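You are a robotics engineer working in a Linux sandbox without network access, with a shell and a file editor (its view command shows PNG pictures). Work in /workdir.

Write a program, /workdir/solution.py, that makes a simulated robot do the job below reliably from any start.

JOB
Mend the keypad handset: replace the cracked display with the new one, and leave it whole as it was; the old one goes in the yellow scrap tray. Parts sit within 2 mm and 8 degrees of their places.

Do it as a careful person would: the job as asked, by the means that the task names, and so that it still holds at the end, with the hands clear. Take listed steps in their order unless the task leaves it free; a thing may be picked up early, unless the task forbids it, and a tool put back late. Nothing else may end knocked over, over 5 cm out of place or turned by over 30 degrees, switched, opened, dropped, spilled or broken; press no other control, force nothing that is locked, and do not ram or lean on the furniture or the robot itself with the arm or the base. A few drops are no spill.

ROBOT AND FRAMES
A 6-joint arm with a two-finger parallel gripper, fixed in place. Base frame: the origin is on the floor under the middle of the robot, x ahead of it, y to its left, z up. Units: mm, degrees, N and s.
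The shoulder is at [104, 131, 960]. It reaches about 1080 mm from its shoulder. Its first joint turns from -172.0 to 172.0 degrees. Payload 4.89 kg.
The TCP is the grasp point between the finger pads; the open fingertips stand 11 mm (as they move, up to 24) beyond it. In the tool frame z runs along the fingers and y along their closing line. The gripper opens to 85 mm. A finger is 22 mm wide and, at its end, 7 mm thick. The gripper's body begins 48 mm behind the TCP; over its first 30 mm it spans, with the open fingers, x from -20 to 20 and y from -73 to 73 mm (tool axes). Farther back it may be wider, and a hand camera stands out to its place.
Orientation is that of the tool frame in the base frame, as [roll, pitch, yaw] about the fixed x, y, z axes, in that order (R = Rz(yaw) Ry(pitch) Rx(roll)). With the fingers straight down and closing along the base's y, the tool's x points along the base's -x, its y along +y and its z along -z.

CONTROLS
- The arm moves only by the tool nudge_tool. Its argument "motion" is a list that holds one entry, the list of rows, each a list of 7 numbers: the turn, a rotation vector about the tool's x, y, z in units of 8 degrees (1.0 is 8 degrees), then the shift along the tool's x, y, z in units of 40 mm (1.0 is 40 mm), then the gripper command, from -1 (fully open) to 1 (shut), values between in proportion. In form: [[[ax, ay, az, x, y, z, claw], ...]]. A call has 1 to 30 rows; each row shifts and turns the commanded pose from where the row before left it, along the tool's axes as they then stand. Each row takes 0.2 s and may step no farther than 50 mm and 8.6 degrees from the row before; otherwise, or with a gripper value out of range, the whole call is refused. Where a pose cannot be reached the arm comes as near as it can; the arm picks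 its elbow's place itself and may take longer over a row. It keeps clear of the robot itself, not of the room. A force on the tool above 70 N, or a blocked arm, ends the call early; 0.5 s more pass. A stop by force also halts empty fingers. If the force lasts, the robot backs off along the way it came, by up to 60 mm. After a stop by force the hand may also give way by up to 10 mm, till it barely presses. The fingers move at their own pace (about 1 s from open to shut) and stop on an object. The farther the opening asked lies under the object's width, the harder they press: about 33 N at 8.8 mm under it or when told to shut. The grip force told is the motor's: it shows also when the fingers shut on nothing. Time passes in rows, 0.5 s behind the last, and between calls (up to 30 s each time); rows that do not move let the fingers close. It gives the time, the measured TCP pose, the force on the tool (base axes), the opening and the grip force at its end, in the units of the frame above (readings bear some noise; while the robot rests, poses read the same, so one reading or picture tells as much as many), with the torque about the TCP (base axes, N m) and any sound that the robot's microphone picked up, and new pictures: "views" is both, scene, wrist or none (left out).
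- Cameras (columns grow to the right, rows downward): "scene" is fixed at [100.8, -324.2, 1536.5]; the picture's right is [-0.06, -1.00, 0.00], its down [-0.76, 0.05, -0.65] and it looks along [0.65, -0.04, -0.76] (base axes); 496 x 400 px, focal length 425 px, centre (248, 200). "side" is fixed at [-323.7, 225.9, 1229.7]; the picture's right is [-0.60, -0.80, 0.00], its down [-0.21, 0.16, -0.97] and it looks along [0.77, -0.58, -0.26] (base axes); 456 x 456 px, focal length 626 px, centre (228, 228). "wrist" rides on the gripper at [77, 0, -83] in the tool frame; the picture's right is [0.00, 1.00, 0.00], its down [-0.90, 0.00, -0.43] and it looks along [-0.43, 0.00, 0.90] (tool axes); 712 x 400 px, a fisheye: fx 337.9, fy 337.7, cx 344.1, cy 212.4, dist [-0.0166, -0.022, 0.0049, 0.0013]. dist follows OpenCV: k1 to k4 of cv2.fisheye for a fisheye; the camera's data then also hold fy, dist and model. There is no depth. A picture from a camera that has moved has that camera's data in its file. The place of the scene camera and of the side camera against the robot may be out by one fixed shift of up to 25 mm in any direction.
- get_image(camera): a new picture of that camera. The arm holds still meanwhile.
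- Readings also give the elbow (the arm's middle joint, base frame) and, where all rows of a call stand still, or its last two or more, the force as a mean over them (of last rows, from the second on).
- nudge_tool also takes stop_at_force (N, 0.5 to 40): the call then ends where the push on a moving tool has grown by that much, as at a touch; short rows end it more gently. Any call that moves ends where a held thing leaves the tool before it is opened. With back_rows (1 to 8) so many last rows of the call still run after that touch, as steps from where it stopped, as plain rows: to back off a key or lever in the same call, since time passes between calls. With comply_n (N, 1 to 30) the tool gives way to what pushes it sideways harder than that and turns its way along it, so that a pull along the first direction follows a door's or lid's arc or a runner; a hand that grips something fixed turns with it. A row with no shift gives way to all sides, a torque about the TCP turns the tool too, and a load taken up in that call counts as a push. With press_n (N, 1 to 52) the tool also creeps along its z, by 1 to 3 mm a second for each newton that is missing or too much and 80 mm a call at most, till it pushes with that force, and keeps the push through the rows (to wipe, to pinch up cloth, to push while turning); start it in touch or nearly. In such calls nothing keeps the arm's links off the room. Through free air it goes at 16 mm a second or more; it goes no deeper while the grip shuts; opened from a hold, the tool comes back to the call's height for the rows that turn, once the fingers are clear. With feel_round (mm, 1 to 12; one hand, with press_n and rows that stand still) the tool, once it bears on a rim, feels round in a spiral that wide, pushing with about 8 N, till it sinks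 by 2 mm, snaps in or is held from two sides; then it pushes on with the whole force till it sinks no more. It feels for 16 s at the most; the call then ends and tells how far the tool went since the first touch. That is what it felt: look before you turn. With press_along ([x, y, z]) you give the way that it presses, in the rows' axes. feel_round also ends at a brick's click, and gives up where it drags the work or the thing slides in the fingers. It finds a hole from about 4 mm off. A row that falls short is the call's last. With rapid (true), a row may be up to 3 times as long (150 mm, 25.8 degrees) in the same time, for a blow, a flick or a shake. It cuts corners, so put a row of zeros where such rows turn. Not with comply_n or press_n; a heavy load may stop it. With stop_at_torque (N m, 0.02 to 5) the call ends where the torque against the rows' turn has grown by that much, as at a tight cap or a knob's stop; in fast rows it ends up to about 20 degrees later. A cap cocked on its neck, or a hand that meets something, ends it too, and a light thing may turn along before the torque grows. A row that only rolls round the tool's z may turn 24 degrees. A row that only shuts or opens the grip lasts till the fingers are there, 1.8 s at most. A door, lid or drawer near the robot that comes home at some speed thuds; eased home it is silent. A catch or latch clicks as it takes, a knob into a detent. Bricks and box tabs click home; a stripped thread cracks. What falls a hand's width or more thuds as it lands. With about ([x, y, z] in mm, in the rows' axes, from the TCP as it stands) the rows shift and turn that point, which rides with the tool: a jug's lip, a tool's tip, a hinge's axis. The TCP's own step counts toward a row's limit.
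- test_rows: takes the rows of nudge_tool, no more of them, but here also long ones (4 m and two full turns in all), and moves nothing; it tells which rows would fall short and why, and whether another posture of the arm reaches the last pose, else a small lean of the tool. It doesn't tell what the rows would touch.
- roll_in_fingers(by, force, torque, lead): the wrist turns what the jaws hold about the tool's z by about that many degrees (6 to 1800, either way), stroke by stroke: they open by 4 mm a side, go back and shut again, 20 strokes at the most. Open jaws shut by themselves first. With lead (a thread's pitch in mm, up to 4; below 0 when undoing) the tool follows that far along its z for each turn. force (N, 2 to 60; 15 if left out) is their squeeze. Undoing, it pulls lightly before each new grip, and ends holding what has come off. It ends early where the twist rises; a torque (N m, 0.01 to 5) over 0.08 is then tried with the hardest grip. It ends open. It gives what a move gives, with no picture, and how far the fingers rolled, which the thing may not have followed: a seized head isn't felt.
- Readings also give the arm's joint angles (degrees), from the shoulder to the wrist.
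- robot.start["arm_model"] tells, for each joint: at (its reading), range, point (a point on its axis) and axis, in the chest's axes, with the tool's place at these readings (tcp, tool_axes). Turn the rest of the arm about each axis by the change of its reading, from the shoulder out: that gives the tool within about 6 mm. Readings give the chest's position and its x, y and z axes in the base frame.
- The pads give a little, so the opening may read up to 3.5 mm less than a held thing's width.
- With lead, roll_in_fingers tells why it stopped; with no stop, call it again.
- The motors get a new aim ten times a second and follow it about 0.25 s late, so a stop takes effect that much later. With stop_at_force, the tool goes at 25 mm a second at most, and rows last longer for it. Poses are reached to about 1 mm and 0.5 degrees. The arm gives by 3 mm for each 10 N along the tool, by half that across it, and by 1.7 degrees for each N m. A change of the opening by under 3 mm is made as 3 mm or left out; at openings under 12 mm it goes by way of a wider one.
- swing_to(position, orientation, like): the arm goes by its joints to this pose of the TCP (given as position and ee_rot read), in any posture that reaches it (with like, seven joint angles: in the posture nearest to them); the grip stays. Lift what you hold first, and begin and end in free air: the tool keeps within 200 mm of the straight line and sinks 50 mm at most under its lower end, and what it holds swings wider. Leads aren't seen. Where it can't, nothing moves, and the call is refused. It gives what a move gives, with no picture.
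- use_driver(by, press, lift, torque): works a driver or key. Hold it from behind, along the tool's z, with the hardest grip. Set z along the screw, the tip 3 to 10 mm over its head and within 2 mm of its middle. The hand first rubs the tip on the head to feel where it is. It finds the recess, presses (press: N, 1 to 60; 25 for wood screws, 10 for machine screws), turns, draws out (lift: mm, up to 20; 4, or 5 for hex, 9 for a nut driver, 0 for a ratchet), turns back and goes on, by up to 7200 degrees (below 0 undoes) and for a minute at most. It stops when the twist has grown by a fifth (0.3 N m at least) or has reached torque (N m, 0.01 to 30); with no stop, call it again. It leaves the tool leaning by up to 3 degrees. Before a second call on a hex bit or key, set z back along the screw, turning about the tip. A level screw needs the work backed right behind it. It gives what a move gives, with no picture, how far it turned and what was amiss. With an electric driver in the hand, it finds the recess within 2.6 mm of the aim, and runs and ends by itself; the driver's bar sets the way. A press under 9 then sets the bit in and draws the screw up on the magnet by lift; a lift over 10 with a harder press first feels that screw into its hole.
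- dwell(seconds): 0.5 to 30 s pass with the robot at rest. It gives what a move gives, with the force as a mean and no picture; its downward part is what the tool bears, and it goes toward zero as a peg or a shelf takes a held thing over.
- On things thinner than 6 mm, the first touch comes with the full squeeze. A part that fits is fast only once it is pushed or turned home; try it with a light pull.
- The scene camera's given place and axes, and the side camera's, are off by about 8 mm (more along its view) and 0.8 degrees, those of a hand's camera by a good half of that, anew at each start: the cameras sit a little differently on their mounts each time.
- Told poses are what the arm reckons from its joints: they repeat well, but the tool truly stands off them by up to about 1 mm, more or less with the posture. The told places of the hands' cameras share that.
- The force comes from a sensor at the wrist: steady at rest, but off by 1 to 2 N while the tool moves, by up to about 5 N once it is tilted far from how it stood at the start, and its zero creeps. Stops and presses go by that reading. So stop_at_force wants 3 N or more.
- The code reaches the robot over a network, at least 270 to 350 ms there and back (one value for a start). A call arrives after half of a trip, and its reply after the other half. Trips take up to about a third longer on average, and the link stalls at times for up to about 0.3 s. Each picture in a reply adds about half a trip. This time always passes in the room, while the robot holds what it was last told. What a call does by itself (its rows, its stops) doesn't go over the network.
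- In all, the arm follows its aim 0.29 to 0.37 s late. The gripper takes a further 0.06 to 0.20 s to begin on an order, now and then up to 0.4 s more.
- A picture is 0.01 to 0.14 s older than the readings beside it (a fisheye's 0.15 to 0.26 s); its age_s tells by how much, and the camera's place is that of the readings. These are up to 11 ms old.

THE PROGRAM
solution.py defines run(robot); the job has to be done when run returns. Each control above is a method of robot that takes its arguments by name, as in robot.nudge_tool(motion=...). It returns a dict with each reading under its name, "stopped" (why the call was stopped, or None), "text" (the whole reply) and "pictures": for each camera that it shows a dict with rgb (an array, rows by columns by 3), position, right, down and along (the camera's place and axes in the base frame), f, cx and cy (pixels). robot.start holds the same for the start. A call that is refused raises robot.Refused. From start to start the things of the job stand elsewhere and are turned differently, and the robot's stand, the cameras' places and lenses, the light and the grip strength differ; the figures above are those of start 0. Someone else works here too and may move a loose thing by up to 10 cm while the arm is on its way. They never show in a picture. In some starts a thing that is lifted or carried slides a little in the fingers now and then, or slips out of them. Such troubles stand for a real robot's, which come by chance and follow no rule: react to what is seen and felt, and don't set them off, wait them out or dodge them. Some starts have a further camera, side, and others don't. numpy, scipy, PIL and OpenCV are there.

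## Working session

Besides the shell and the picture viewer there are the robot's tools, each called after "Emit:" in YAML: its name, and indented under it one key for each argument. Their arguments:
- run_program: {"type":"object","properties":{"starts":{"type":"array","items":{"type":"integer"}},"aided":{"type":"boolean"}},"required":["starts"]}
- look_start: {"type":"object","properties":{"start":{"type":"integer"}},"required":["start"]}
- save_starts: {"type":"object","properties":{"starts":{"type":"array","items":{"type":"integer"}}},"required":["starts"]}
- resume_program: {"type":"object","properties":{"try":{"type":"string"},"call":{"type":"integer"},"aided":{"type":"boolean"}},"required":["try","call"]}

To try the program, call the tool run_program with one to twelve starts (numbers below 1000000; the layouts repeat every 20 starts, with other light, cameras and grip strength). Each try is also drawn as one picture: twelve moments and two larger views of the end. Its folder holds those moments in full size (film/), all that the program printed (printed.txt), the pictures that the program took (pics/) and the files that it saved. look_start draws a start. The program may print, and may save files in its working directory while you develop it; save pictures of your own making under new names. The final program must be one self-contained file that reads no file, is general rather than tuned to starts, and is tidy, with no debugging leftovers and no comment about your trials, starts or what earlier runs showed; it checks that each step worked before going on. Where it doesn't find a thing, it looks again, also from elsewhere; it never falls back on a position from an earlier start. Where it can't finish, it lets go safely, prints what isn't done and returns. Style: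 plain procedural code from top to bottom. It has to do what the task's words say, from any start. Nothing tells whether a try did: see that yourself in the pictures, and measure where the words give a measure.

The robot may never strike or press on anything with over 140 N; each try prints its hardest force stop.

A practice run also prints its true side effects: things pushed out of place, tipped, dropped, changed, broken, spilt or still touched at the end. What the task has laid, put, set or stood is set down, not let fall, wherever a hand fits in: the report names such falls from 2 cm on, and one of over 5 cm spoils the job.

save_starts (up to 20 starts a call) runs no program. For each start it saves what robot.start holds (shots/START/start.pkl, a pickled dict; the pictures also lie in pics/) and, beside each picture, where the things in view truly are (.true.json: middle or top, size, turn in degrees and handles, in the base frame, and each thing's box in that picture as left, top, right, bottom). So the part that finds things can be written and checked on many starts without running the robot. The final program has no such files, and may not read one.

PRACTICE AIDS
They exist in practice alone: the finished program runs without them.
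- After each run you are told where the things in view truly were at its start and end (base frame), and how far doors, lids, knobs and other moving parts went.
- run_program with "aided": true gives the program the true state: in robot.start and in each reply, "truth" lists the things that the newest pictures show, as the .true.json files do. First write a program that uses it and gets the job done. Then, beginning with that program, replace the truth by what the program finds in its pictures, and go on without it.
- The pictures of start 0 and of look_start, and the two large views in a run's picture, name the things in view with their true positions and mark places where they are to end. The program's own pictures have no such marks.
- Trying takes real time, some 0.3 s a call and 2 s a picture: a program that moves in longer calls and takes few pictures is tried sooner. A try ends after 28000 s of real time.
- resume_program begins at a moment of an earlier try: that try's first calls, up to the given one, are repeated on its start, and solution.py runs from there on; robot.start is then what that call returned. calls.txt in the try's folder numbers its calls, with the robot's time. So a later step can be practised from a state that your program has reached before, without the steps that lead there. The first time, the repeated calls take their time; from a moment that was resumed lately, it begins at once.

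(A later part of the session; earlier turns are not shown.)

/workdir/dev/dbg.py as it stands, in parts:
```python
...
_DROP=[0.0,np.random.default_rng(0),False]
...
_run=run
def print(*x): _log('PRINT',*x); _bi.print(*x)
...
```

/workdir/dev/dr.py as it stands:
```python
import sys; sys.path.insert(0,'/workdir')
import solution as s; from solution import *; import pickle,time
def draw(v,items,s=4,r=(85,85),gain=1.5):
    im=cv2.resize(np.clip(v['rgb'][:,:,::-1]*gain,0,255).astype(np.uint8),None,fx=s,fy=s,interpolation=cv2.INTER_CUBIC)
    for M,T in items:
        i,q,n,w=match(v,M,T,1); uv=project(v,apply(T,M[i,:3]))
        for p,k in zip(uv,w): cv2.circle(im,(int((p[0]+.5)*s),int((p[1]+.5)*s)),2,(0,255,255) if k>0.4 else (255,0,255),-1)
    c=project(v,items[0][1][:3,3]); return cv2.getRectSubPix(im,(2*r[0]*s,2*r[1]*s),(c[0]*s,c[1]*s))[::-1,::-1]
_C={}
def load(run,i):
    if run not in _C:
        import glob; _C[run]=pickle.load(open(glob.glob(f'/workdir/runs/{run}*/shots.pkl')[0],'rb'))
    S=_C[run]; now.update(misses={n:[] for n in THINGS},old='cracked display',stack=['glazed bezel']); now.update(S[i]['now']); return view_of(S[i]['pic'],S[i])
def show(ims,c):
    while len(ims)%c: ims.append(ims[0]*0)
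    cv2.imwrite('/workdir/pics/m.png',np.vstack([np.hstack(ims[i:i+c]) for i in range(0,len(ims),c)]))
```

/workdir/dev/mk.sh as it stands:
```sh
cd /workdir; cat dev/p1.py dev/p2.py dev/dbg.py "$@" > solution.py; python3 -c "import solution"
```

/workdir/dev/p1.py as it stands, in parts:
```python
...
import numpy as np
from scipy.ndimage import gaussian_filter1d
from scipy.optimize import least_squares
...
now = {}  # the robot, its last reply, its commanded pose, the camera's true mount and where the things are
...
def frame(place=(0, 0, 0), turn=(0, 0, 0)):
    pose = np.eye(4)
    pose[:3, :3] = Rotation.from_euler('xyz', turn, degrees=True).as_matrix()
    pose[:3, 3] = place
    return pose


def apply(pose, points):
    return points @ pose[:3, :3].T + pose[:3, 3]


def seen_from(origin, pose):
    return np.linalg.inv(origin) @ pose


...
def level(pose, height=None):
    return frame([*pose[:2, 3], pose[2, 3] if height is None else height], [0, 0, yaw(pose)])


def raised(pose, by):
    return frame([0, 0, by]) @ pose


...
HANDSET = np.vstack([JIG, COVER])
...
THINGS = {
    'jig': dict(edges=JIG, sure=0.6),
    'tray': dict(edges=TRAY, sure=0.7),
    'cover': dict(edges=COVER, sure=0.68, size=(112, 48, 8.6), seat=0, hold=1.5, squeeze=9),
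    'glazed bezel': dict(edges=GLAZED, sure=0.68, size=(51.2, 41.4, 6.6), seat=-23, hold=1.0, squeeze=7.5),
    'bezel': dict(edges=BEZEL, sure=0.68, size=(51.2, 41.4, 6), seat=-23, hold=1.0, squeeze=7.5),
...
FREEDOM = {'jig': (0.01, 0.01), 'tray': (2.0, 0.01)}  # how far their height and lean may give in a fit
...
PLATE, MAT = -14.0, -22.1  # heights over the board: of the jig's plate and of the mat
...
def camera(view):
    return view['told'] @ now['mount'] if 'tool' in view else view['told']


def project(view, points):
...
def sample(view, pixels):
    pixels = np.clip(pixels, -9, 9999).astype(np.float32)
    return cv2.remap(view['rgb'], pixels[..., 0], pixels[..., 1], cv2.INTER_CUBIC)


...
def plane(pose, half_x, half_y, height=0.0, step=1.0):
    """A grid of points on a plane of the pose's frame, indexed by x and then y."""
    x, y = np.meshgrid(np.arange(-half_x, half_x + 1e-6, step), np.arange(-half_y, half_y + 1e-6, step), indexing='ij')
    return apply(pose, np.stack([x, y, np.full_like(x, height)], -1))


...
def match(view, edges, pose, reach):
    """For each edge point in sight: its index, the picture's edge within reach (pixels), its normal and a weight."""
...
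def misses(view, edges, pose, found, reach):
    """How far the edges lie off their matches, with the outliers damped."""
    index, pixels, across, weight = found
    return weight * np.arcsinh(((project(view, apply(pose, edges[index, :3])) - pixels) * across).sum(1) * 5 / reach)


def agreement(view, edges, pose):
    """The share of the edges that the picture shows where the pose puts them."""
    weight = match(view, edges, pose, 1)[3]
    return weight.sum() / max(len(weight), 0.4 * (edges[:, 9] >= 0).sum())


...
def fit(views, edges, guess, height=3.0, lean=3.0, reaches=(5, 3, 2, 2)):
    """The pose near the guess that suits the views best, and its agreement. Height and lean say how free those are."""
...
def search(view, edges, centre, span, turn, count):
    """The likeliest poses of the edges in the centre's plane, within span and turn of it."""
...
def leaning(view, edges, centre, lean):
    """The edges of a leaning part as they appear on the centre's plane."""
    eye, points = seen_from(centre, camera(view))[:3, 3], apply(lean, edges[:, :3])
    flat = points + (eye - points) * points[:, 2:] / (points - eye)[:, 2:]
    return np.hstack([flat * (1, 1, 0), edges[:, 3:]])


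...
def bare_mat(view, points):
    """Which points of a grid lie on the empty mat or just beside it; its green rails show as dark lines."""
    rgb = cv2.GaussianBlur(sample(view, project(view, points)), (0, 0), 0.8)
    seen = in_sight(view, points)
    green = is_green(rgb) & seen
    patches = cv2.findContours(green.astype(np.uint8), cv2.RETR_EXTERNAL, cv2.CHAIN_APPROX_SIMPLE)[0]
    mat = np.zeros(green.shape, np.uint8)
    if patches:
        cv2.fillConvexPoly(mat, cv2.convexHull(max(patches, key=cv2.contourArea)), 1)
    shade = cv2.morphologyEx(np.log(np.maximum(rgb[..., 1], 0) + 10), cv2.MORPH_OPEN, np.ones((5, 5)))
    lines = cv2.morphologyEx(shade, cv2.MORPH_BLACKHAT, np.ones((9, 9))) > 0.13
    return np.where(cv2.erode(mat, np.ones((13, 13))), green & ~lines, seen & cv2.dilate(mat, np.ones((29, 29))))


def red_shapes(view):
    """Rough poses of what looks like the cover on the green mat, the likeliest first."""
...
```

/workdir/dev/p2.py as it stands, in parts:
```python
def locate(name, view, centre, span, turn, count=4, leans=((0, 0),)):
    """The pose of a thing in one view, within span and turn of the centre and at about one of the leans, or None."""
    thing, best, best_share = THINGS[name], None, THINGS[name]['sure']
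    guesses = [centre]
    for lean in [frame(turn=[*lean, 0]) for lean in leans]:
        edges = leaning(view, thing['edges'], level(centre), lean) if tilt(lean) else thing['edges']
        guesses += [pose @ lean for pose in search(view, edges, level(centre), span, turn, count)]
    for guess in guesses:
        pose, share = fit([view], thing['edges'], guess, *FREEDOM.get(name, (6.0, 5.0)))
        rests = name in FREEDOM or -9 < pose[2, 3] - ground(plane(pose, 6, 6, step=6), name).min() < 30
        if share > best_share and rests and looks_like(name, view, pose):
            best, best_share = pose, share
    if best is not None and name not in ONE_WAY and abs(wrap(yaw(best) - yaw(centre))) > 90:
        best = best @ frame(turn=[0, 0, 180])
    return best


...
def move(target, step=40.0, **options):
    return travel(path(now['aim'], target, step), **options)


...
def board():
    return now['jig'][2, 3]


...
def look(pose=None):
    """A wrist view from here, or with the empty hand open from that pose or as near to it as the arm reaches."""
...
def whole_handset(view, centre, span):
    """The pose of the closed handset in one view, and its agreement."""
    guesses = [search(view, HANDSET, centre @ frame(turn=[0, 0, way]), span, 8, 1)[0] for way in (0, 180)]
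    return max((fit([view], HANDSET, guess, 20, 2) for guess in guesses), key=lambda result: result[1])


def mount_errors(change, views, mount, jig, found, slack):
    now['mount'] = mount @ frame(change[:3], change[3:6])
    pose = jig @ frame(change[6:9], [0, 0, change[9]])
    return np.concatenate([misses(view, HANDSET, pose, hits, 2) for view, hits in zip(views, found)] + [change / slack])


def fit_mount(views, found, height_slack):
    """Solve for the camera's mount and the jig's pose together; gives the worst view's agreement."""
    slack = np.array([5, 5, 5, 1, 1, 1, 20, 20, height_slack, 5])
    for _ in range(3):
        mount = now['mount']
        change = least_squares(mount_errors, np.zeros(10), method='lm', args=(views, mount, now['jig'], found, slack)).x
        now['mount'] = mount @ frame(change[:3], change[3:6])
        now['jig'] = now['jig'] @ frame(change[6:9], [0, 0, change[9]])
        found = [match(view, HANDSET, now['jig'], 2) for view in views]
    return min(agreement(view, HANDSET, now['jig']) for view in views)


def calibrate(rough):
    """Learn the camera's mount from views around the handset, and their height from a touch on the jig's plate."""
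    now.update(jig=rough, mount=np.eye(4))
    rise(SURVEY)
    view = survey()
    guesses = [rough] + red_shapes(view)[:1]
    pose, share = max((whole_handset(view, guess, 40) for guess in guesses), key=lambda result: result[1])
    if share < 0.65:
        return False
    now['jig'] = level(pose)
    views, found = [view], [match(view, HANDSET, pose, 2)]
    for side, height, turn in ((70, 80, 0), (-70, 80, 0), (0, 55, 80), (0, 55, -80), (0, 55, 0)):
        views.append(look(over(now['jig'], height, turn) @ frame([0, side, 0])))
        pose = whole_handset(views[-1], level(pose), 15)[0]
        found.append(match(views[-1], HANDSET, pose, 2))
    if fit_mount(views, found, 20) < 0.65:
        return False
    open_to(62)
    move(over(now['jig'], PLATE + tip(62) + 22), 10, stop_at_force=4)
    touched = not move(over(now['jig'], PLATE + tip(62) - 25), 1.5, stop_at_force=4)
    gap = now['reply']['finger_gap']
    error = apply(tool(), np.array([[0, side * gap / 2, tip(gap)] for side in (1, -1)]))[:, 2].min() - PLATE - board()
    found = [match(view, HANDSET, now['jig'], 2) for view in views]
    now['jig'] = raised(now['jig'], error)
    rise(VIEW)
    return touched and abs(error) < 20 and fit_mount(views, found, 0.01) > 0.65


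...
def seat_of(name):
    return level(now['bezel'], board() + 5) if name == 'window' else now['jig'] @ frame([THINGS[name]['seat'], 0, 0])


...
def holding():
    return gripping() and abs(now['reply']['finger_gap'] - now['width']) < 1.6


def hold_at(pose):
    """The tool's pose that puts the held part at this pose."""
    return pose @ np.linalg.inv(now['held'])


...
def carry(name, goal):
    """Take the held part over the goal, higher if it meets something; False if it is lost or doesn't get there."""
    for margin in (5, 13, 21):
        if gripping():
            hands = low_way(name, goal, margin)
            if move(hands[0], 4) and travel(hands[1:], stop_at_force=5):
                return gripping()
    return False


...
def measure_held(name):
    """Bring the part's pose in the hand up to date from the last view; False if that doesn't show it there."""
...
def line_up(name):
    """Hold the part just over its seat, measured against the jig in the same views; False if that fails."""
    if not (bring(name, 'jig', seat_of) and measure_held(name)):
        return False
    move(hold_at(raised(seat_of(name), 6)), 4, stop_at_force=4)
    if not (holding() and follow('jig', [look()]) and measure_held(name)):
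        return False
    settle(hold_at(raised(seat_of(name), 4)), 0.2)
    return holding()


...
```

View /workdir/pics/m.png

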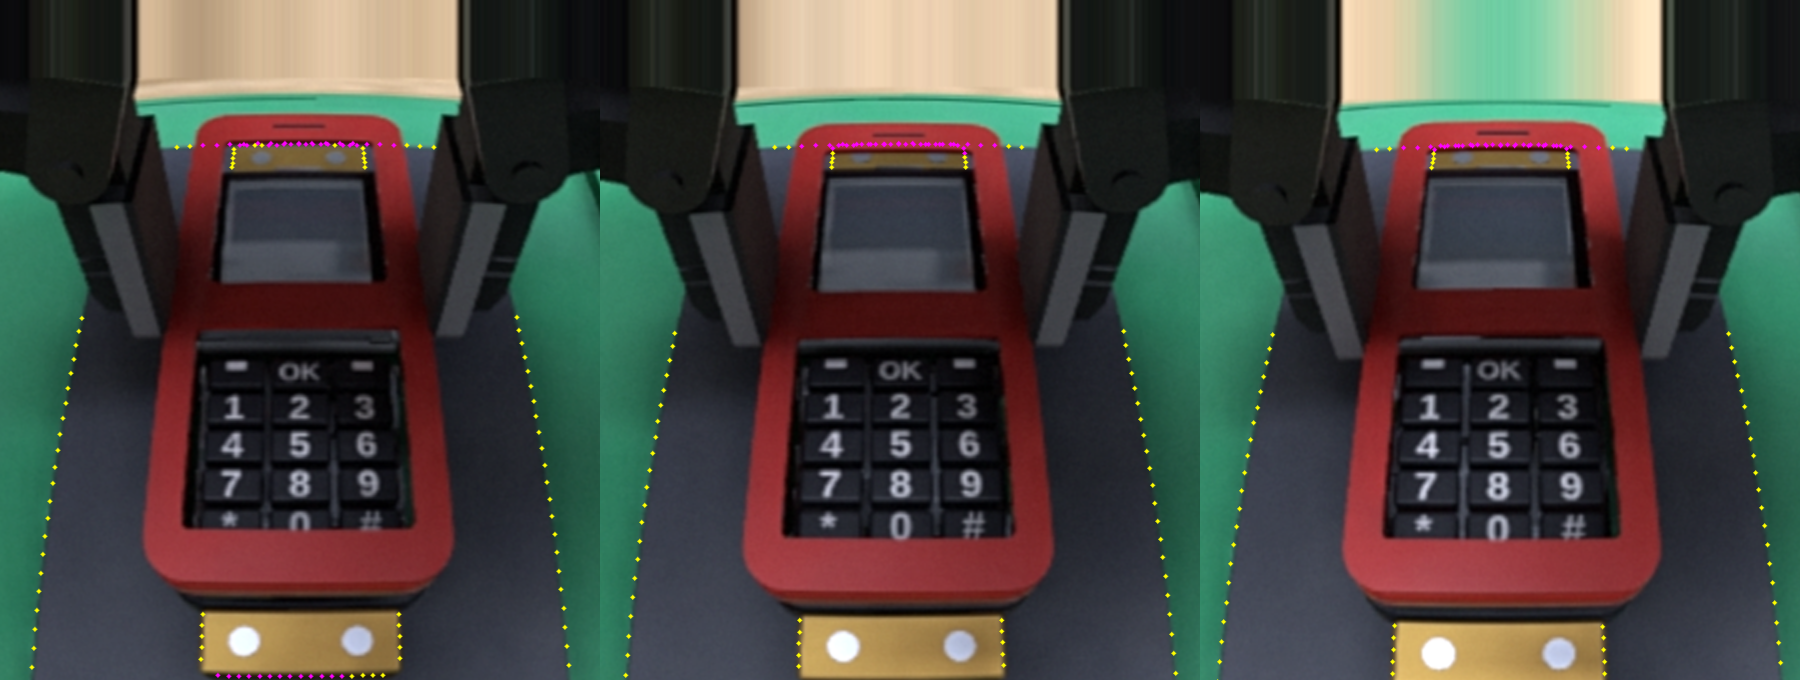

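```bash
cd /workdir; cat > dev/ed.py <<'EOF'
import re
def rd(n): return open('/workdir/dev/%s.py'%n).read()
def wr(n,s): open('/workdir/dev/%s.py'%n,'w').write(s)
def sub(s,a,b):
    assert s.count(a)==1,(s.count(a),a); return s.replace(a,b)
def func(s,name,new):
    m=re.search(r'^def %s\(.*?(?=^\n\n|\Z)'%name,s,re.S|re.M); assert m,name
    return s[:m.start()]+new.strip('\n')+'\n'+s[m.end():]
EOF
cd dev; python3 - <<'EOF'
from ed import *
p2=rd('p2')
p2=func(p2,'follow','''
def unhidden(name, view):
    """The edges of the jig or the tray that the held part leaves in sight."""
    edges = THINGS[name]['edges']
    if now['held'] is None:
        return edges
    length, width, height = THINGS[now['part']]['size']
    part = view['tool'] @ now['held'] @ frame([0, 0, height / 2])
    x, y = np.abs(cast(view, edges, part, seen_from(part, now[name]))[:, :2]).T
    return edges[(x > length / 2 + 8) | (y > width / 2 + 3)]


def follow(name, views):
    """Bring the place of the tray, or of the jig and all on its mat, up to date; False if the views don't show it."""
    pose, share = fit(views, unhidden(name, views[-1]), now[name], *FREEDOM[name])
    if share < THINGS[name]['sure']:
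        pose = locate(name, views[-1], now[name], 120, 45)
    if pose is None:
        return False
    change = level(pose, now[name][2, 3]) @ np.linalg.inv(now[name])
    now.update({other: change @ now[other] for other in (THINGS if name == 'jig' else [name]) if other in now})
    return True
''')
p2=sub(p2,"leaning(view, thing['edges'], level(centre), lean)","cast(view, thing['edges'], level(centre), lean)")
p1=rd('p1')
p1=func(p1,'leaning','''
def cast(view, edges, centre, offset):
    """Where the edges of a thing that stands off the centre's plane appear on that plane."""
    eye, points = seen_from(centre, camera(view))[:3, 3], apply(offset, edges[:, :3])
    flat = points + (eye - points) * points[:, 2:] / (points - eye)[:, 2:]
    return np.hstack([flat * (1, 1, 0), edges[:, 3:]])
''')
wr('p1',p1)
p2=func(p2,'mount_errors','''
def mount_errors(change, views, mount, jig, found, touched):
    """Views from above can't tell a higher camera from a lower jig, so one of the two is held: the jig once touched."""
    now['mount'] = mount @ frame(change[:3], change[3:6])
    pose = jig @ frame(change[6:9], [0, 0, change[9]])
    held = change[8] if touched else views[0]['told'][2, :3] @ now['mount'][:3, 3]
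    errors = [misses(view, HANDSET, pose, hits, 2) for view, hits in zip(views, found)]
    return np.concatenate([*errors, change / [5, 5, 5, 1, 1, 1, 20, 20, 20, 5], [100 * held]])
''')
p2=func(p2,'fit_mount','''
def fit_mount(views, found, touched):
    """Solve for the camera's mount and the jig's pose together; gives the worst view's agreement."""
    for _ in range(3):
        mount, jig = now['mount'], now['jig']
        change = least_squares(mount_errors, np.zeros(10), method='lm', args=(views, mount, jig, found, touched)).x
        now['mount'] = mount @ frame(change[:3], change[3:6])
        now['jig'] = jig @ frame(change[6:9], [0, 0, change[9]])
        found = [match(view, HANDSET, now['jig'], 2) for view in views]
    return min(agreement(view, HANDSET, now['jig']) for view in views)
''')
p2=sub(p2,"fit_mount(views, found, 20) < 0.65","fit_mount(views, found, False) < 0.65")
p2=sub(p2,"fit_mount(views, found, 0.01) > 0.65","fit_mount(views, found, True) > 0.65")
p2=sub(p2,"""    move(hold_at(raised(seat_of(name), 6)), 4, stop_at_force=4)
    if not (holding() and follow('jig', [look()]) and measure_held(name)):""","""    first = now['view']
    move(hold_at(raised(seat_of(name), 6)), 4, stop_at_force=4)
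    if not (holding() and follow('jig', [first, look()]) and measure_held(name)):""")
p2=sub(p2,"for margin in (5, 13, 21):","for margin in (6, 14, 22):")
wr('p2',p2)
EOF
sh mk.sh; cat > t8.py <<'EOF'
from dr import *
import dr,glob,re
for run in sorted(glob.glob('/workdir/runs/026*'))+sorted(glob.glob('/workdir/runs/020*')):
    run=run.split('/')[-1]; load(run,0); out=[]
    for i,sh in enumerate(dr._C[run]):
        if sh['now'].get('held') is not None and sh['now']['part'] in('cover','cracked display'):
            v=load(run,i); n='jig' if now['part']=='cover' else 'tray'; p,q=fit([v],unhidden(n,v),now[n],*FREEDOM[n]); out.append('%d%s %.2f'%(i,n[0],q))
    views=[load(run,i) for i in range(6)]; rough=dr._C[run][0]['now']['jig']; now['mount']=np.eye(4)
    pose,share=max((whole_handset(views[0],g,40) for g in [rough]+red_shapes(views[0])[:1]),key=lambda r:r[1]); now['jig']=level(pose); found=[match(views[0],HANDSET,pose,2)]; z0=pose[2,3]
    for v in views[1:]:
        pose=whole_handset(v,level(pose),15)[0]; found.append(match(v,HANDSET,pose,2))
    q=fit_mount(views,found,False)
    print(run,'z0 %.1f z %.1f q %.2f'%(z0,board(),q),now['mount'][:3,3],' '.join(out))
EOF
python3 t8.py; cd ..; sed -n 52,100p runs/026_start29/log.txt | cut -c1-150
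```

```text
026_start25 z0 767.0 z 767.3 q 0.86 [-0.25 -4.2  -2.  ] 20t 0.96 37j 0.75 38j 0.76 41j 0.76 42j 0.74 45j 0.75 46j 0.75 49j 0.77 50j 0.74 53j 0.76 54j 0.77
026_start26 z0 770.5 z 770.4 q 0.90 [-3.04  0.3   0.14] 32t 0.99 49j 0.97 50j 0.78
026_start27 z0 755.6 z 756.6 q 0.87 [-3.47  0.37  0.17] 26t 0.99 43j 0.95 44j 0.95
026_start28 z0 770.4 z 771.3 q 0.90 [-2.41  4.02  1.91] 20t 0.99 37j 0.96 38j 0.96
026_start29 z0 763.8 z 764.7 q 0.89 [-4.42 -1.57 -0.74] 20t 0.96 72j 0.90 73j 0.79
026_start30 z0 765.5 z 766.8 q 0.87 [-1.19 -1.74 -0.81] 33t 0.96 50j 0.90 51j 0.92
020_start21 z0 766.5 z 765.3 q 0.90 [-3.19 -1.67 -0.79] 20t 0.98 37j 0.80 38j 0.79
020_start22 z0 765.4 z 766.2 q 0.85 [-2.33 -3.46 -1.64] 44t 0.98
020_start23 z0 772.0 z 772.5 q 0.91 [-1.94  3.33  1.59] 26t 0.98 43j 0.98 44j 0.97
020_start24 z0 760.4 z 760.9 q 0.90 [1.41 0.71 0.34] 34t 0.97
  > line_up new display call 141 t 263.1
    held True v29 [-0.13 -0.22 22.34] [-0.34  2.81 -0.55] q 0.83
    held True v30 [-0.36 -0.08 22.33] [-0.03  0.96 -0.49] q 0.75
  > lay_in new display call 148 t 270.3
        #149 [535.9, -495.4, 788.8] [179.9, 0.7, 89.2] F [-0.8, 0.3, 0.3] gap 34.1 11.5 ['stopped in row 7:']
    touch [-0.08 -0.22  0.57] [-0.13 -0.25 -0.26]
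    measure new display v32 [-0.38 -0.19 -0.39] [0.03 0.64 0.05] q [0.99 0.8 ] cr 2  jig [ 535.59 -473.63] 89.9
> install glazed bezel call 156 t 282.4
    measure glazed bezel v34 [ 16.65 152.88 -22.1 ] [ 0.    0.   -0.02] q [0.94 0.93] rim [0.93 0.57 0.62 1.  ]  jig [ 535.59 -473.63] 89.9
  > pick glazed bezel call 160 t 288.9
      #165 [382.7, -480.4, 766.7] [-179.8, -0.1, 90.3] F [-0.5, 0.0, -0.1] gap 41.5 23.6 []
  picked [ 0.51  0.09 22.89]
  > line_up glazed bezel call 166 t 301.8
  LINE-UP FAILED
  > set_down glazed bezel call 168 t 310.7
    spot [ -19.  -181.   -22.1] [ 0.  0. -0.]
      #173 [715.5, -493.5, 766.2] [-179.9, -0.2, 90.3] F [-0.5, 0.2, 0.6] gap 38.4 15.4 ['stopped in row 14']
        measure bezel v38 NOT SEEN at [ -19.1  -179.37  -27.36] [-0.05  0.25  0.7 ] 
        measure bezel v41 [  7.86 104.56 -18.31] [2.45 6.86 2.71] q [0.99 0.96]  jig [ 535.45 -473.5 ] 89.9
      ERROR measure the window has left the bezel
    ERROR inspect the window has left the bezel
  ERROR install the window has left the bezel
> put_aside cover call 190 t 370.8
    measure cover v43 [ -40.41 -101.53  -22.1 ] [0.   0.   0.09] q [0.83 1.  ]  jig [ 535.45 -473.5 ] 89.9
> put_aside window call 194 t 377.4
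    measure window v45 [   4.03 -179.91  -27.1 ] [0.  0.  0.8] q [0.87 0.88]  jig [ 535.45 -473.5 ] 89.9
> put_aside bezel call 198 t 384.1
    measure bezel v48 [  7.95 104.6  -18.35] [3.1 6.7 2.7] q [0.96 0.97]  jig [ 535.56 -473.56] 89.9
  spot [ 90.  141.  -22.1] [ 0.  0. -0.]
  > pick bezel call 204 t 393.6
      #209 [432.4, -485.7, 770.2] [-176.7, 7.0, 92.6] F [-0.4, -0.3, 0.9] gap 41.5 22.8 []
  picked [ 0.1  -0.27 22.85]
  spot [ 90.  141.  -22.1] [ 0.  0. -0.]
  > set_down bezel call 210 t 406.6
      #213 [394.4, -384.0, 773.0] [-179.9, -0.1, 90.0] F [0.1, 0.0, 0.6] gap 41.5 23.4 ['stopped in row 8:']
    measure bezel v51 [113.1  141.49 -19.01] [-9.27 -0.24  0.48] q [0.97 0.96]  jig [ 535.69 -474.06] 89.9
  spot [  5.  144.  -22.1] [0. 0. 0.]
  > pick bezel call 222 t 428.6
      #237 [389.9, -383.7, 770.2] [170.7, 0.0, 90.4] F [0.3, 0.4, 0.2] gap 41.5 23.0 []
  picked [-0.1   0.59 23.71]
  spot [  5.  144.  -22.1] [0. 0. 0.]
  > set_down bezel call 238 t 455.6
      #241 [391.7, -468.3, 767.0] [-179.9, 0.3, 90.1] F [-0.3, 0.2, 0.6] gap 41.5 23.1 ['stopped in row 14']
    measure bezel v53 [ 28.16 143.94 -22.1 ] [0.   0.   0.69] q [0.89 0.99]  jig [ 535.69 -474.06] 89.9
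> scrap  call 248 t 475.2
    measure cracked display v55 [  98.97 -155.71  -18.23] [-0.12  0.79  0.93] q [0.79 0.67] cr 24  jig [ 535.69 -474.06] 89.9
> install new display call 252 t 481.8
    measure new display v57 [-0.4  -0.22 -0.39] [0.12 0.63 0.14] q [0.99 0.79] cr 2  jig [ 535.81 -473.45] 89.9
> install bezel call 256 t 492.3
```

```bash
cd /workdir/dev; cat > t9.py <<'EOF'
from dr import *
ims=[]
for run,i in (('026_start29',46),('026_start29',49),('026_start25',8),('026_start26',20)):
    v=load(run,i); P=plane(now['jig'],160,250,MAT); rgb=sample(v,project(v,P)); b=bare_mat(v,P)
    im=np.clip(rgb[...,::-1]*1.3,0,255).astype(np.uint8); m=im.copy(); m[b==0]//=3; m[b==0,2]+=120
    ims+= [cv2.resize(im,None,fx=1.5,fy=1.5),cv2.resize(m,None,fx=1.5,fy=1.5)]
show(ims[:6],2)
EOF
python3 t9.py
```

```text
(no output)
```

View /workdir/pics/m.png

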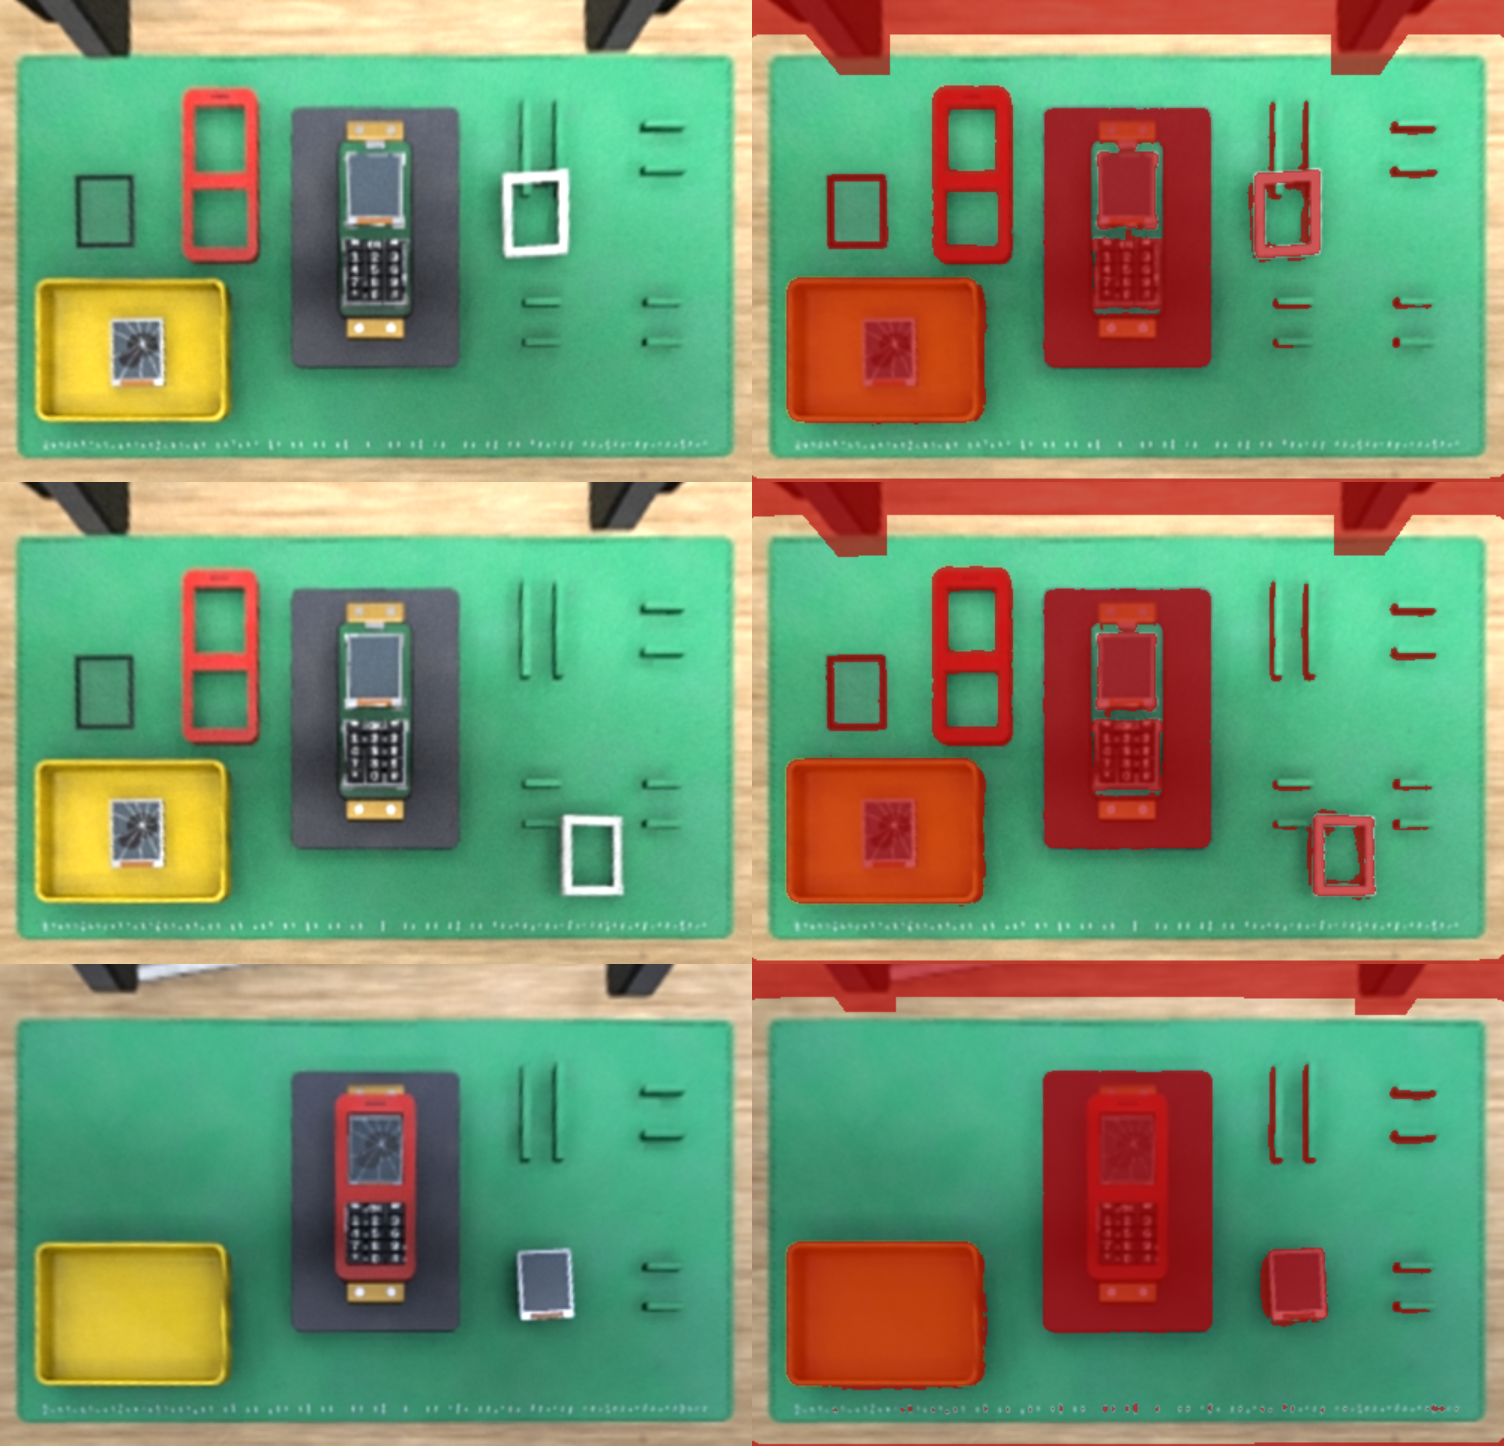

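```bash
cd /workdir/dev; python3 - <<'EOF'
from ed import *
p1=rd('p1')
p1=sub(p1,"""    lines = cv2.morphologyEx(shade, cv2.MORPH_BLACKHAT, np.ones((9, 9))) > 0.13
""","""    dark = cv2.morphologyEx(shade, cv2.MORPH_BLACKHAT, np.ones((9, 9)))
    lines = binary_propagation(dark > 0.15, np.ones((3, 3)), mask=dark > 0.06)
""")
p1=sub(p1,"import gaussian_filter1d","import binary_propagation, gaussian_filter1d")
wr('p1',p1)
EOF
sh mk.sh; cat > t9.py <<'EOF'
from dr import *
ims=[]
for run,i in (('026_start29',46),('026_start29',49),('026_start25',8),('026_start26',20),('026_start27',14),('026_start28',8),('026_start30',21),('020_start22',8),('020_start21',8)):
    v=load(run,i); P=plane(now['jig'],160,250,MAT); rgb=sample(v,project(v,P)); b=bare_mat(v,P)
    m=np.clip(rgb[...,::-1]*1.3,0,255).astype(np.uint8); m[b==0]//=3; m[b==0,2]+=120
    ims+= [m]
show(ims,3)
EOF
python3 t9.py
```

```text
(no output)
```

View /workdir/pics/m.png

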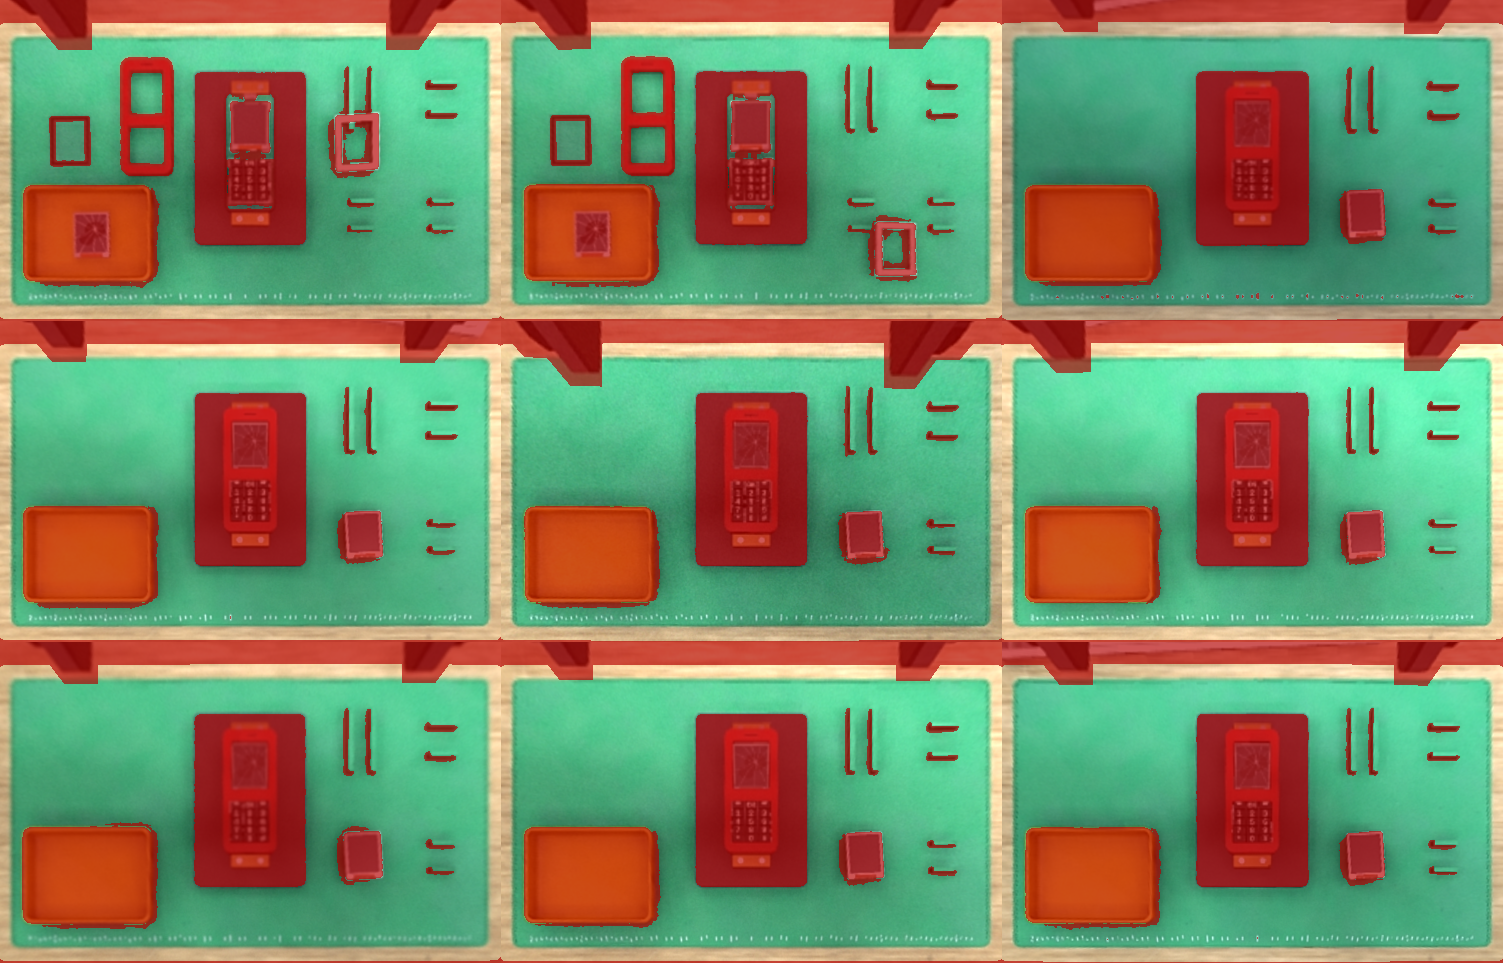

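```bash
cd /workdir; cat > dev/x6.py <<'EOF'

def _exp(robot):
    _DROP[0]=0.3; _CAP[0]=2000; _DROP[1]=np.random.default_rng(int(robot.start['pictures']['wrist']['rgb'].sum())%100000)
    _run(robot)
EOF
sh dev/mk.sh dev/x6.py
```

```text
(no output)
```

Emit:
run_program:
  starts: [102,111,112,113,114,115,116,117]

```text
start 102: the program ran to its end; ended at 383 s after 190 calls; force stops 0; side effects: none; picture: runs/027_start102/film.png
truly, at the start (base frame, mm): rubber keypad middle [685.0, -544.0, 769.0], turned 180.0 degrees; new display middle [575.0, -518.0, 752.0], turned -177.0 degrees; white display bezel middle [685.0, -596.0, 768.0], turned 180.0 degrees; clear display window middle [685.0, -596.0, 771.0], turned 180.0 degrees; red front cover middle [685.0, -573.0, 769.0], turned 180.0 degrees; cracked display middle [685.0, -596.0, 767.0], turned 180.0 degrees; scrap top [840.0, -498.0, 747.0], turned 180.0 degrees; green parts mat middle [685.0, -563.0, 745.0], turned 180.0 degrees; clamped keypad handset middle [685.0, -573.0, 755.0], turned 180.0 degrees
truly, at the end (base frame, mm): rubber keypad middle [685.0, -545.0, 769.0], turned -180.0 degrees; new display middle [685.0, -596.0, 767.0], turned 180.0 degrees; white display bezel middle [685.0, -596.0, 768.0], turned 180.0 degrees; clear display window middle [685.0, -596.0, 771.0], turned -180.0 degrees; red front cover middle [685.0, -573.0, 769.0], turned -180.0 degrees; cracked display middle [820.0, -486.0, 749.0], turned -180.0 degrees; scrap top [840.0, -498.0, 747.0], turned 180.0 degrees; clamped keypad handset middle [685.0, -573.0, 755.0], turned -180.0 degrees; green parts mat middle [685.0, -563.0, 745.0], turned 180.0 degrees; yellow scrap tray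 middle [840.0, -498.0, 752.0], turned 180.0 degrees; keypad handset leaflet middle [651.0, -852.0, 873.0], turned 178.0 degrees
Done: the new display is in, the cover has snapped on and the cracked display lies in the tray.

start 111: the program ran to its end; ended at 545 s after 268 calls; force stops 0; side effects: none; picture: runs/027_start111/film.png
truly, at the start (base frame, mm): rubber keypad middle [485.0, -544.0, 769.0], turned 180.0 degrees; new display middle [375.0, -518.0, 752.0], turned -177.0 degrees; white display bezel middle [485.0, -596.0, 768.0], turned 180.0 degrees; clear display window middle [485.0, -596.0, 771.0], turned 180.0 degrees; red front cover middle [485.0, -573.0, 769.0], turned 180.0 degrees; cracked display middle [485.0, -596.0, 767.0], turned 180.0 degrees; scrap top [640.0, -498.0, 747.0], turned 180.0 degrees; red phone middle [-160.0, -751.0, 807.0], turned 180.0 degrees; blue phone middle [-238.0, -751.0, 807.0], turned -180.0 degrees; keypad handset leaflet middle [400.0, -847.0, 873.0], turned 176.0 degrees
truly, at the end (base frame, mm): rubber keypad middle [485.0, -545.0, 769.0], turned -180.0 degrees; new display middle [485.0, -596.0, 767.0], turned -180.0 degrees; white display bezel middle [485.0, -596.0, 768.0], turned -180.0 degrees; clear display window middle [485.0, -596.0, 771.0], turned -180.0 degrees; red front cover middle [485.0, -573.0, 769.0], turned -180.0 degrees; cracked display middle [640.0, -498.0, 749.0], turned 180.0 degrees; scrap top [640.0, -498.0, 747.0], turned 180.0 degrees; clamped keypad handset middle [485.0, -573.0, 755.0], turned -180.0 degrees; green parts mat middle [485.0, -563.0, 745.0], turned -180.0 degrees; yellow scrap tray middle [640.0, -498.0, 752.0], turned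 180.0 degrees; keypad handset leaflet middle [400.0, -847.0, 873.0], turned 176.0 degrees
Done: the new display is in, the cover has snapped on and the cracked display lies in the tray.

start 112: the program ran to its end; ended at 920 s after 363 calls; force stops 0; side effects: none; picture: runs/027_start112/film.png
truly, at the start (base frame, mm): rubber keypad middle [635.0, -494.0, 769.0], turned 180.0 degrees; new display middle [525.0, -468.0, 752.0], turned -177.0 degrees; white display bezel middle [635.0, -546.0, 768.0], turned 180.0 degrees; clear display window middle [635.0, -546.0, 771.0], turned 180.0 degrees; red front cover middle [635.0, -523.0, 769.0], turned 180.0 degrees; cracked display middle [635.0, -546.0, 767.0], turned 180.0 degrees; scrap top [790.0, -448.0, 747.0], turned 180.0 degrees
truly, at the end (base frame, mm): rubber keypad middle [635.0, -495.0, 769.0], turned 180.0 degrees; new display middle [525.0, -468.0, 752.0], turned -177.0 degrees; white display bezel middle [478.0, -411.0, 746.0], turned 180.0 degrees; clear display window middle [478.0, -411.0, 749.0], turned 180.0 degrees; red front cover middle [737.0, -562.0, 747.0], turned -180.0 degrees; cracked display middle [790.0, -448.0, 749.0], turned 180.0 degrees; scrap top [790.0, -448.0, 747.0], turned 180.0 degrees; clamped keypad handset middle [635.0, -523.0, 755.0], turned 180.0 degrees; green parts mat middle [635.0, -513.0, 745.0], turned 180.0 degrees; yellow scrap tray middle [790.0, -448.0, 752.0], turned 180.0 degrees; keypad handset leaflet middle [619.0, -872.0, 873.0], turned -175.0 degrees
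Not done: the handset is not mended, because the upturned display was not found.

start 113: the program ran to its end; ended at 824 s after 422 calls; force stops 0; side effects: none; picture: runs/027_start113/film.png
truly, at the start (base frame, mm): rubber keypad middle [635.0, -494.0, 769.0], turned 180.0 degrees; new display middle [525.0, -468.0, 752.0], turned -177.0 degrees; white display bezel middle [635.0, -546.0, 768.0], turned 180.0 degrees; clear display window middle [635.0, -546.0, 771.0], turned 180.0 degrees; red front cover middle [635.0, -523.0, 769.0], turned 180.0 degrees; cracked display middle [635.0, -546.0, 767.0], turned 180.0 degrees; scrap top [790.0, -448.0, 747.0], turned 180.0 degrees
truly, at the end (base frame, mm): rubber keypad middle [635.0, -494.0, 769.0], turned 180.0 degrees; new display middle [635.0, -546.0, 767.0], turned 180.0 degrees; white display bezel middle [635.0, -546.0, 768.0], turned 180.0 degrees; clear display window middle [635.0, -546.0, 771.0], turned 180.0 degrees; red front cover middle [635.0, -523.0, 769.0], turned 180.0 degrees; cracked display middle [790.0, -448.0, 749.0], turned 180.0 degrees; scrap top [790.0, -448.0, 747.0], turned 180.0 degrees; clamped keypad handset middle [635.0, -523.0, 755.0], turned 180.0 degrees; green parts mat middle [635.0, -513.0, 745.0], turned 180.0 degrees; yellow scrap tray middle [790.0, -448.0, 752.0], turned 180.0 degrees; keypad handset leaflet middle [613.0, -810.0, 873.0], turned -172.0 degrees
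Done: the new display is in, the cover has snapped on and the cracked display lies in the tray.

start 114: the program ran to its end; ended at 567 s after 308 calls; force stops 0; side effects: none; picture: runs/027_start114/film.png
truly, at the start (base frame, mm): rubber keypad middle [635.0, -444.0, 769.0], turned 180.0 degrees; new display middle [525.0, -418.0, 752.0], turned -177.0 degrees; white display bezel middle [635.0, -496.0, 768.0], turned 180.0 degrees; clear display window middle [635.0, -496.0, 771.0], turned 180.0 degrees; red front cover middle [635.0, -473.0, 769.0], turned 180.0 degrees; cracked display middle [635.0, -496.0, 767.0], turned 180.0 degrees; scrap top [790.0, -398.0, 747.0], turned 180.0 degrees; clamped keypad handset middle [635.0, -473.0, 755.0], turned 180.0 degrees; green parts mat middle [635.0, -463.0, 745.0], turned 180.0 degrees
truly, at the end (base frame, mm): rubber keypad middle [635.0, -445.0, 769.0], turned 180.0 degrees; new display middle [635.0, -496.0, 767.0], turned 180.0 degrees; white display bezel middle [635.0, -496.0, 768.0], turned 180.0 degrees; clear display window middle [635.0, -496.0, 771.0], turned -180.0 degrees; red front cover middle [635.0, -473.0, 769.0], turned 180.0 degrees; cracked display middle [792.0, -398.0, 749.0], turned 180.0 degrees; scrap top [789.0, -398.0, 747.0], turned 180.0 degrees; clamped keypad handset middle [635.0, -473.0, 755.0], turned 180.0 degrees; green parts mat middle [635.0, -463.0, 745.0], turned 180.0 degrees; yellow scrap tray middle [789.0, -398.0, 752.0], turned 180.0 degrees; keypad handset leaflet middle [713.0, -781.0, 873.0], turned -175.0 degrees
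Done: the new display is in, the cover has snapped on and the cracked display lies in the tray.

start 115: the program ran to its end; ended at 771 s after 366 calls; force stops 0; side effects: none; picture: runs/027_start115/film.png
truly, at the start (base frame, mm): rubber keypad middle [635.0, -444.0, 769.0], turned 180.0 degrees; new display middle [525.0, -418.0, 752.0], turned -177.0 degrees; white display bezel middle [635.0, -496.0, 768.0], turned 180.0 degrees; clear display window middle [635.0, -496.0, 771.0], turned 180.0 degrees; red front cover middle [635.0, -473.0, 769.0], turned 180.0 degrees; cracked display middle [635.0, -496.0, 767.0], turned 180.0 degrees; scrap top [790.0, -398.0, 747.0], turned 180.0 degrees; yellow scrap tray middle [790.0, -398.0, 752.0], turned 180.0 degrees
truly, at the end (base frame, mm): rubber keypad middle [635.0, -445.0, 769.0], turned -180.0 degrees; new display middle [635.0, -496.0, 767.0], turned 179.0 degrees; white display bezel middle [635.0, -496.0, 768.0], turned 180.0 degrees; clear display window middle [635.0, -496.0, 771.0], turned 180.0 degrees; red front cover middle [635.0, -473.0, 769.0], turned 180.0 degrees; cracked display middle [789.0, -398.0, 749.0], turned 180.0 degrees; scrap top [790.0, -398.0, 747.0], turned 180.0 degrees; clamped keypad handset middle [635.0, -473.0, 755.0], turned -180.0 degrees; green parts mat middle [635.0, -463.0, 745.0], turned 180.0 degrees; yellow scrap tray middle [790.0, -398.0, 752.0], turned 180.0 degrees; keypad handset leaflet middle [703.0, -768.0, 873.0], turned -174.0 degrees
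Done: the new display is in, the cover has snapped on and the cracked display lies in the tray.

start 116: the program ran to its end; ended at 1049 s after 411 calls; force stops 0; side effects: none; picture: runs/027_start116/film.png
truly, at the start (base frame, mm): rubber keypad middle [585.0, -444.0, 769.0], turned 180.0 degrees; new display middle [475.0, -418.0, 752.0], turned -177.0 degrees; white display bezel middle [585.0, -496.0, 768.0], turned 180.0 degrees; clear display window middle [585.0, -496.0, 771.0], turned 180.0 degrees; red front cover middle [585.0, -473.0, 769.0], turned 180.0 degrees; cracked display middle [585.0, -496.0, 767.0], turned 180.0 degrees; scrap top [740.0, -398.0, 747.0], turned 180.0 degrees; green parts mat middle [585.0, -463.0, 745.0], turned 180.0 degrees; clamped keypad handset middle [585.0, -473.0, 755.0], turned 180.0 degrees; yellow scrap tray middle [740.0, -398.0, 752.0], turned 180.0 degrees
truly, at the end (base frame, mm): rubber keypad middle [585.0, -444.0, 769.0], turned 180.0 degrees; new display middle [475.0, -418.0, 752.0], turned -177.0 degrees; white display bezel middle [768.0, -494.0, 746.0], turned -180.0 degrees; clear display window middle [768.0, -494.0, 749.0], turned -179.0 degrees; red front cover middle [687.0, -512.0, 747.0], turned 180.0 degrees; cracked display middle [658.0, -472.0, 751.0], turned 179.0 degrees; scrap top [740.0, -398.0, 747.0], turned 180.0 degrees; clamped keypad handset middle [585.0, -473.0, 755.0], turned 180.0 degrees; green parts mat middle [585.0, -463.0, 745.0], turned 180.0 degrees; yellow scrap tray middle [740.0, -398.0, 752.0], turned 180.0 degrees; keypad handset leaflet middle [560.0, -818.0, 873.0], turned -173.0 degrees
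Not done: the handset is not mended, because the cracked display was not found.

start 117: the program ran to its end; ended at 734 s after 292 calls; force stops 0; side effects: none; picture: runs/027_start117/film.png
truly, at the start (base frame, mm): rubber keypad middle [635.0, -494.0, 769.0], turned 180.0 degrees; new display middle [525.0, -468.0, 752.0], turned -177.0 degrees; white display bezel middle [635.0, -546.0, 768.0], turned 180.0 degrees; clear display window middle [635.0, -546.0, 771.0], turned 180.0 degrees; red front cover middle [635.0, -523.0, 769.0], turned 180.0 degrees; cracked display middle [635.0, -546.0, 767.0], turned 180.0 degrees; scrap top [790.0, -448.0, 747.0], turned 180.0 degrees; red phone middle [-10.0, -701.0, 807.0], turned 180.0 degrees; clamped keypad handset middle [635.0, -523.0, 755.0], turned 180.0 degrees; green parts mat middle [635.0, -513.0, 745.0], turned 180.0 degrees
truly, at the end (base frame, mm): rubber keypad middle [635.0, -494.0, 769.0], turned 180.0 degrees; new display middle [525.0, -468.0, 752.0], turned -177.0 degrees; white display bezel middle [481.0, -527.0, 746.0], turned 180.0 degrees; clear display window middle [481.0, -527.0, 749.0], turned 180.0 degrees; red front cover middle [737.0, -562.0, 747.0], turned -180.0 degrees; cracked display middle [766.0, -470.0, 756.0], turned -178.0 degrees; scrap top [790.0, -448.0, 747.0], turned -180.0 degrees; clamped keypad handset middle [635.0, -523.0, 755.0], turned 180.0 degrees; green parts mat middle [635.0, -513.0, 745.0], turned -180.0 degrees; yellow scrap tray middle [790.0, -448.0, 752.0], turned -180.0 degrees; keypad handset leaflet middle [737.0, -828.0, 873.0], turned -163.0 degrees
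Not done: the handset is not mended, because the glazed bezel was not found.
```

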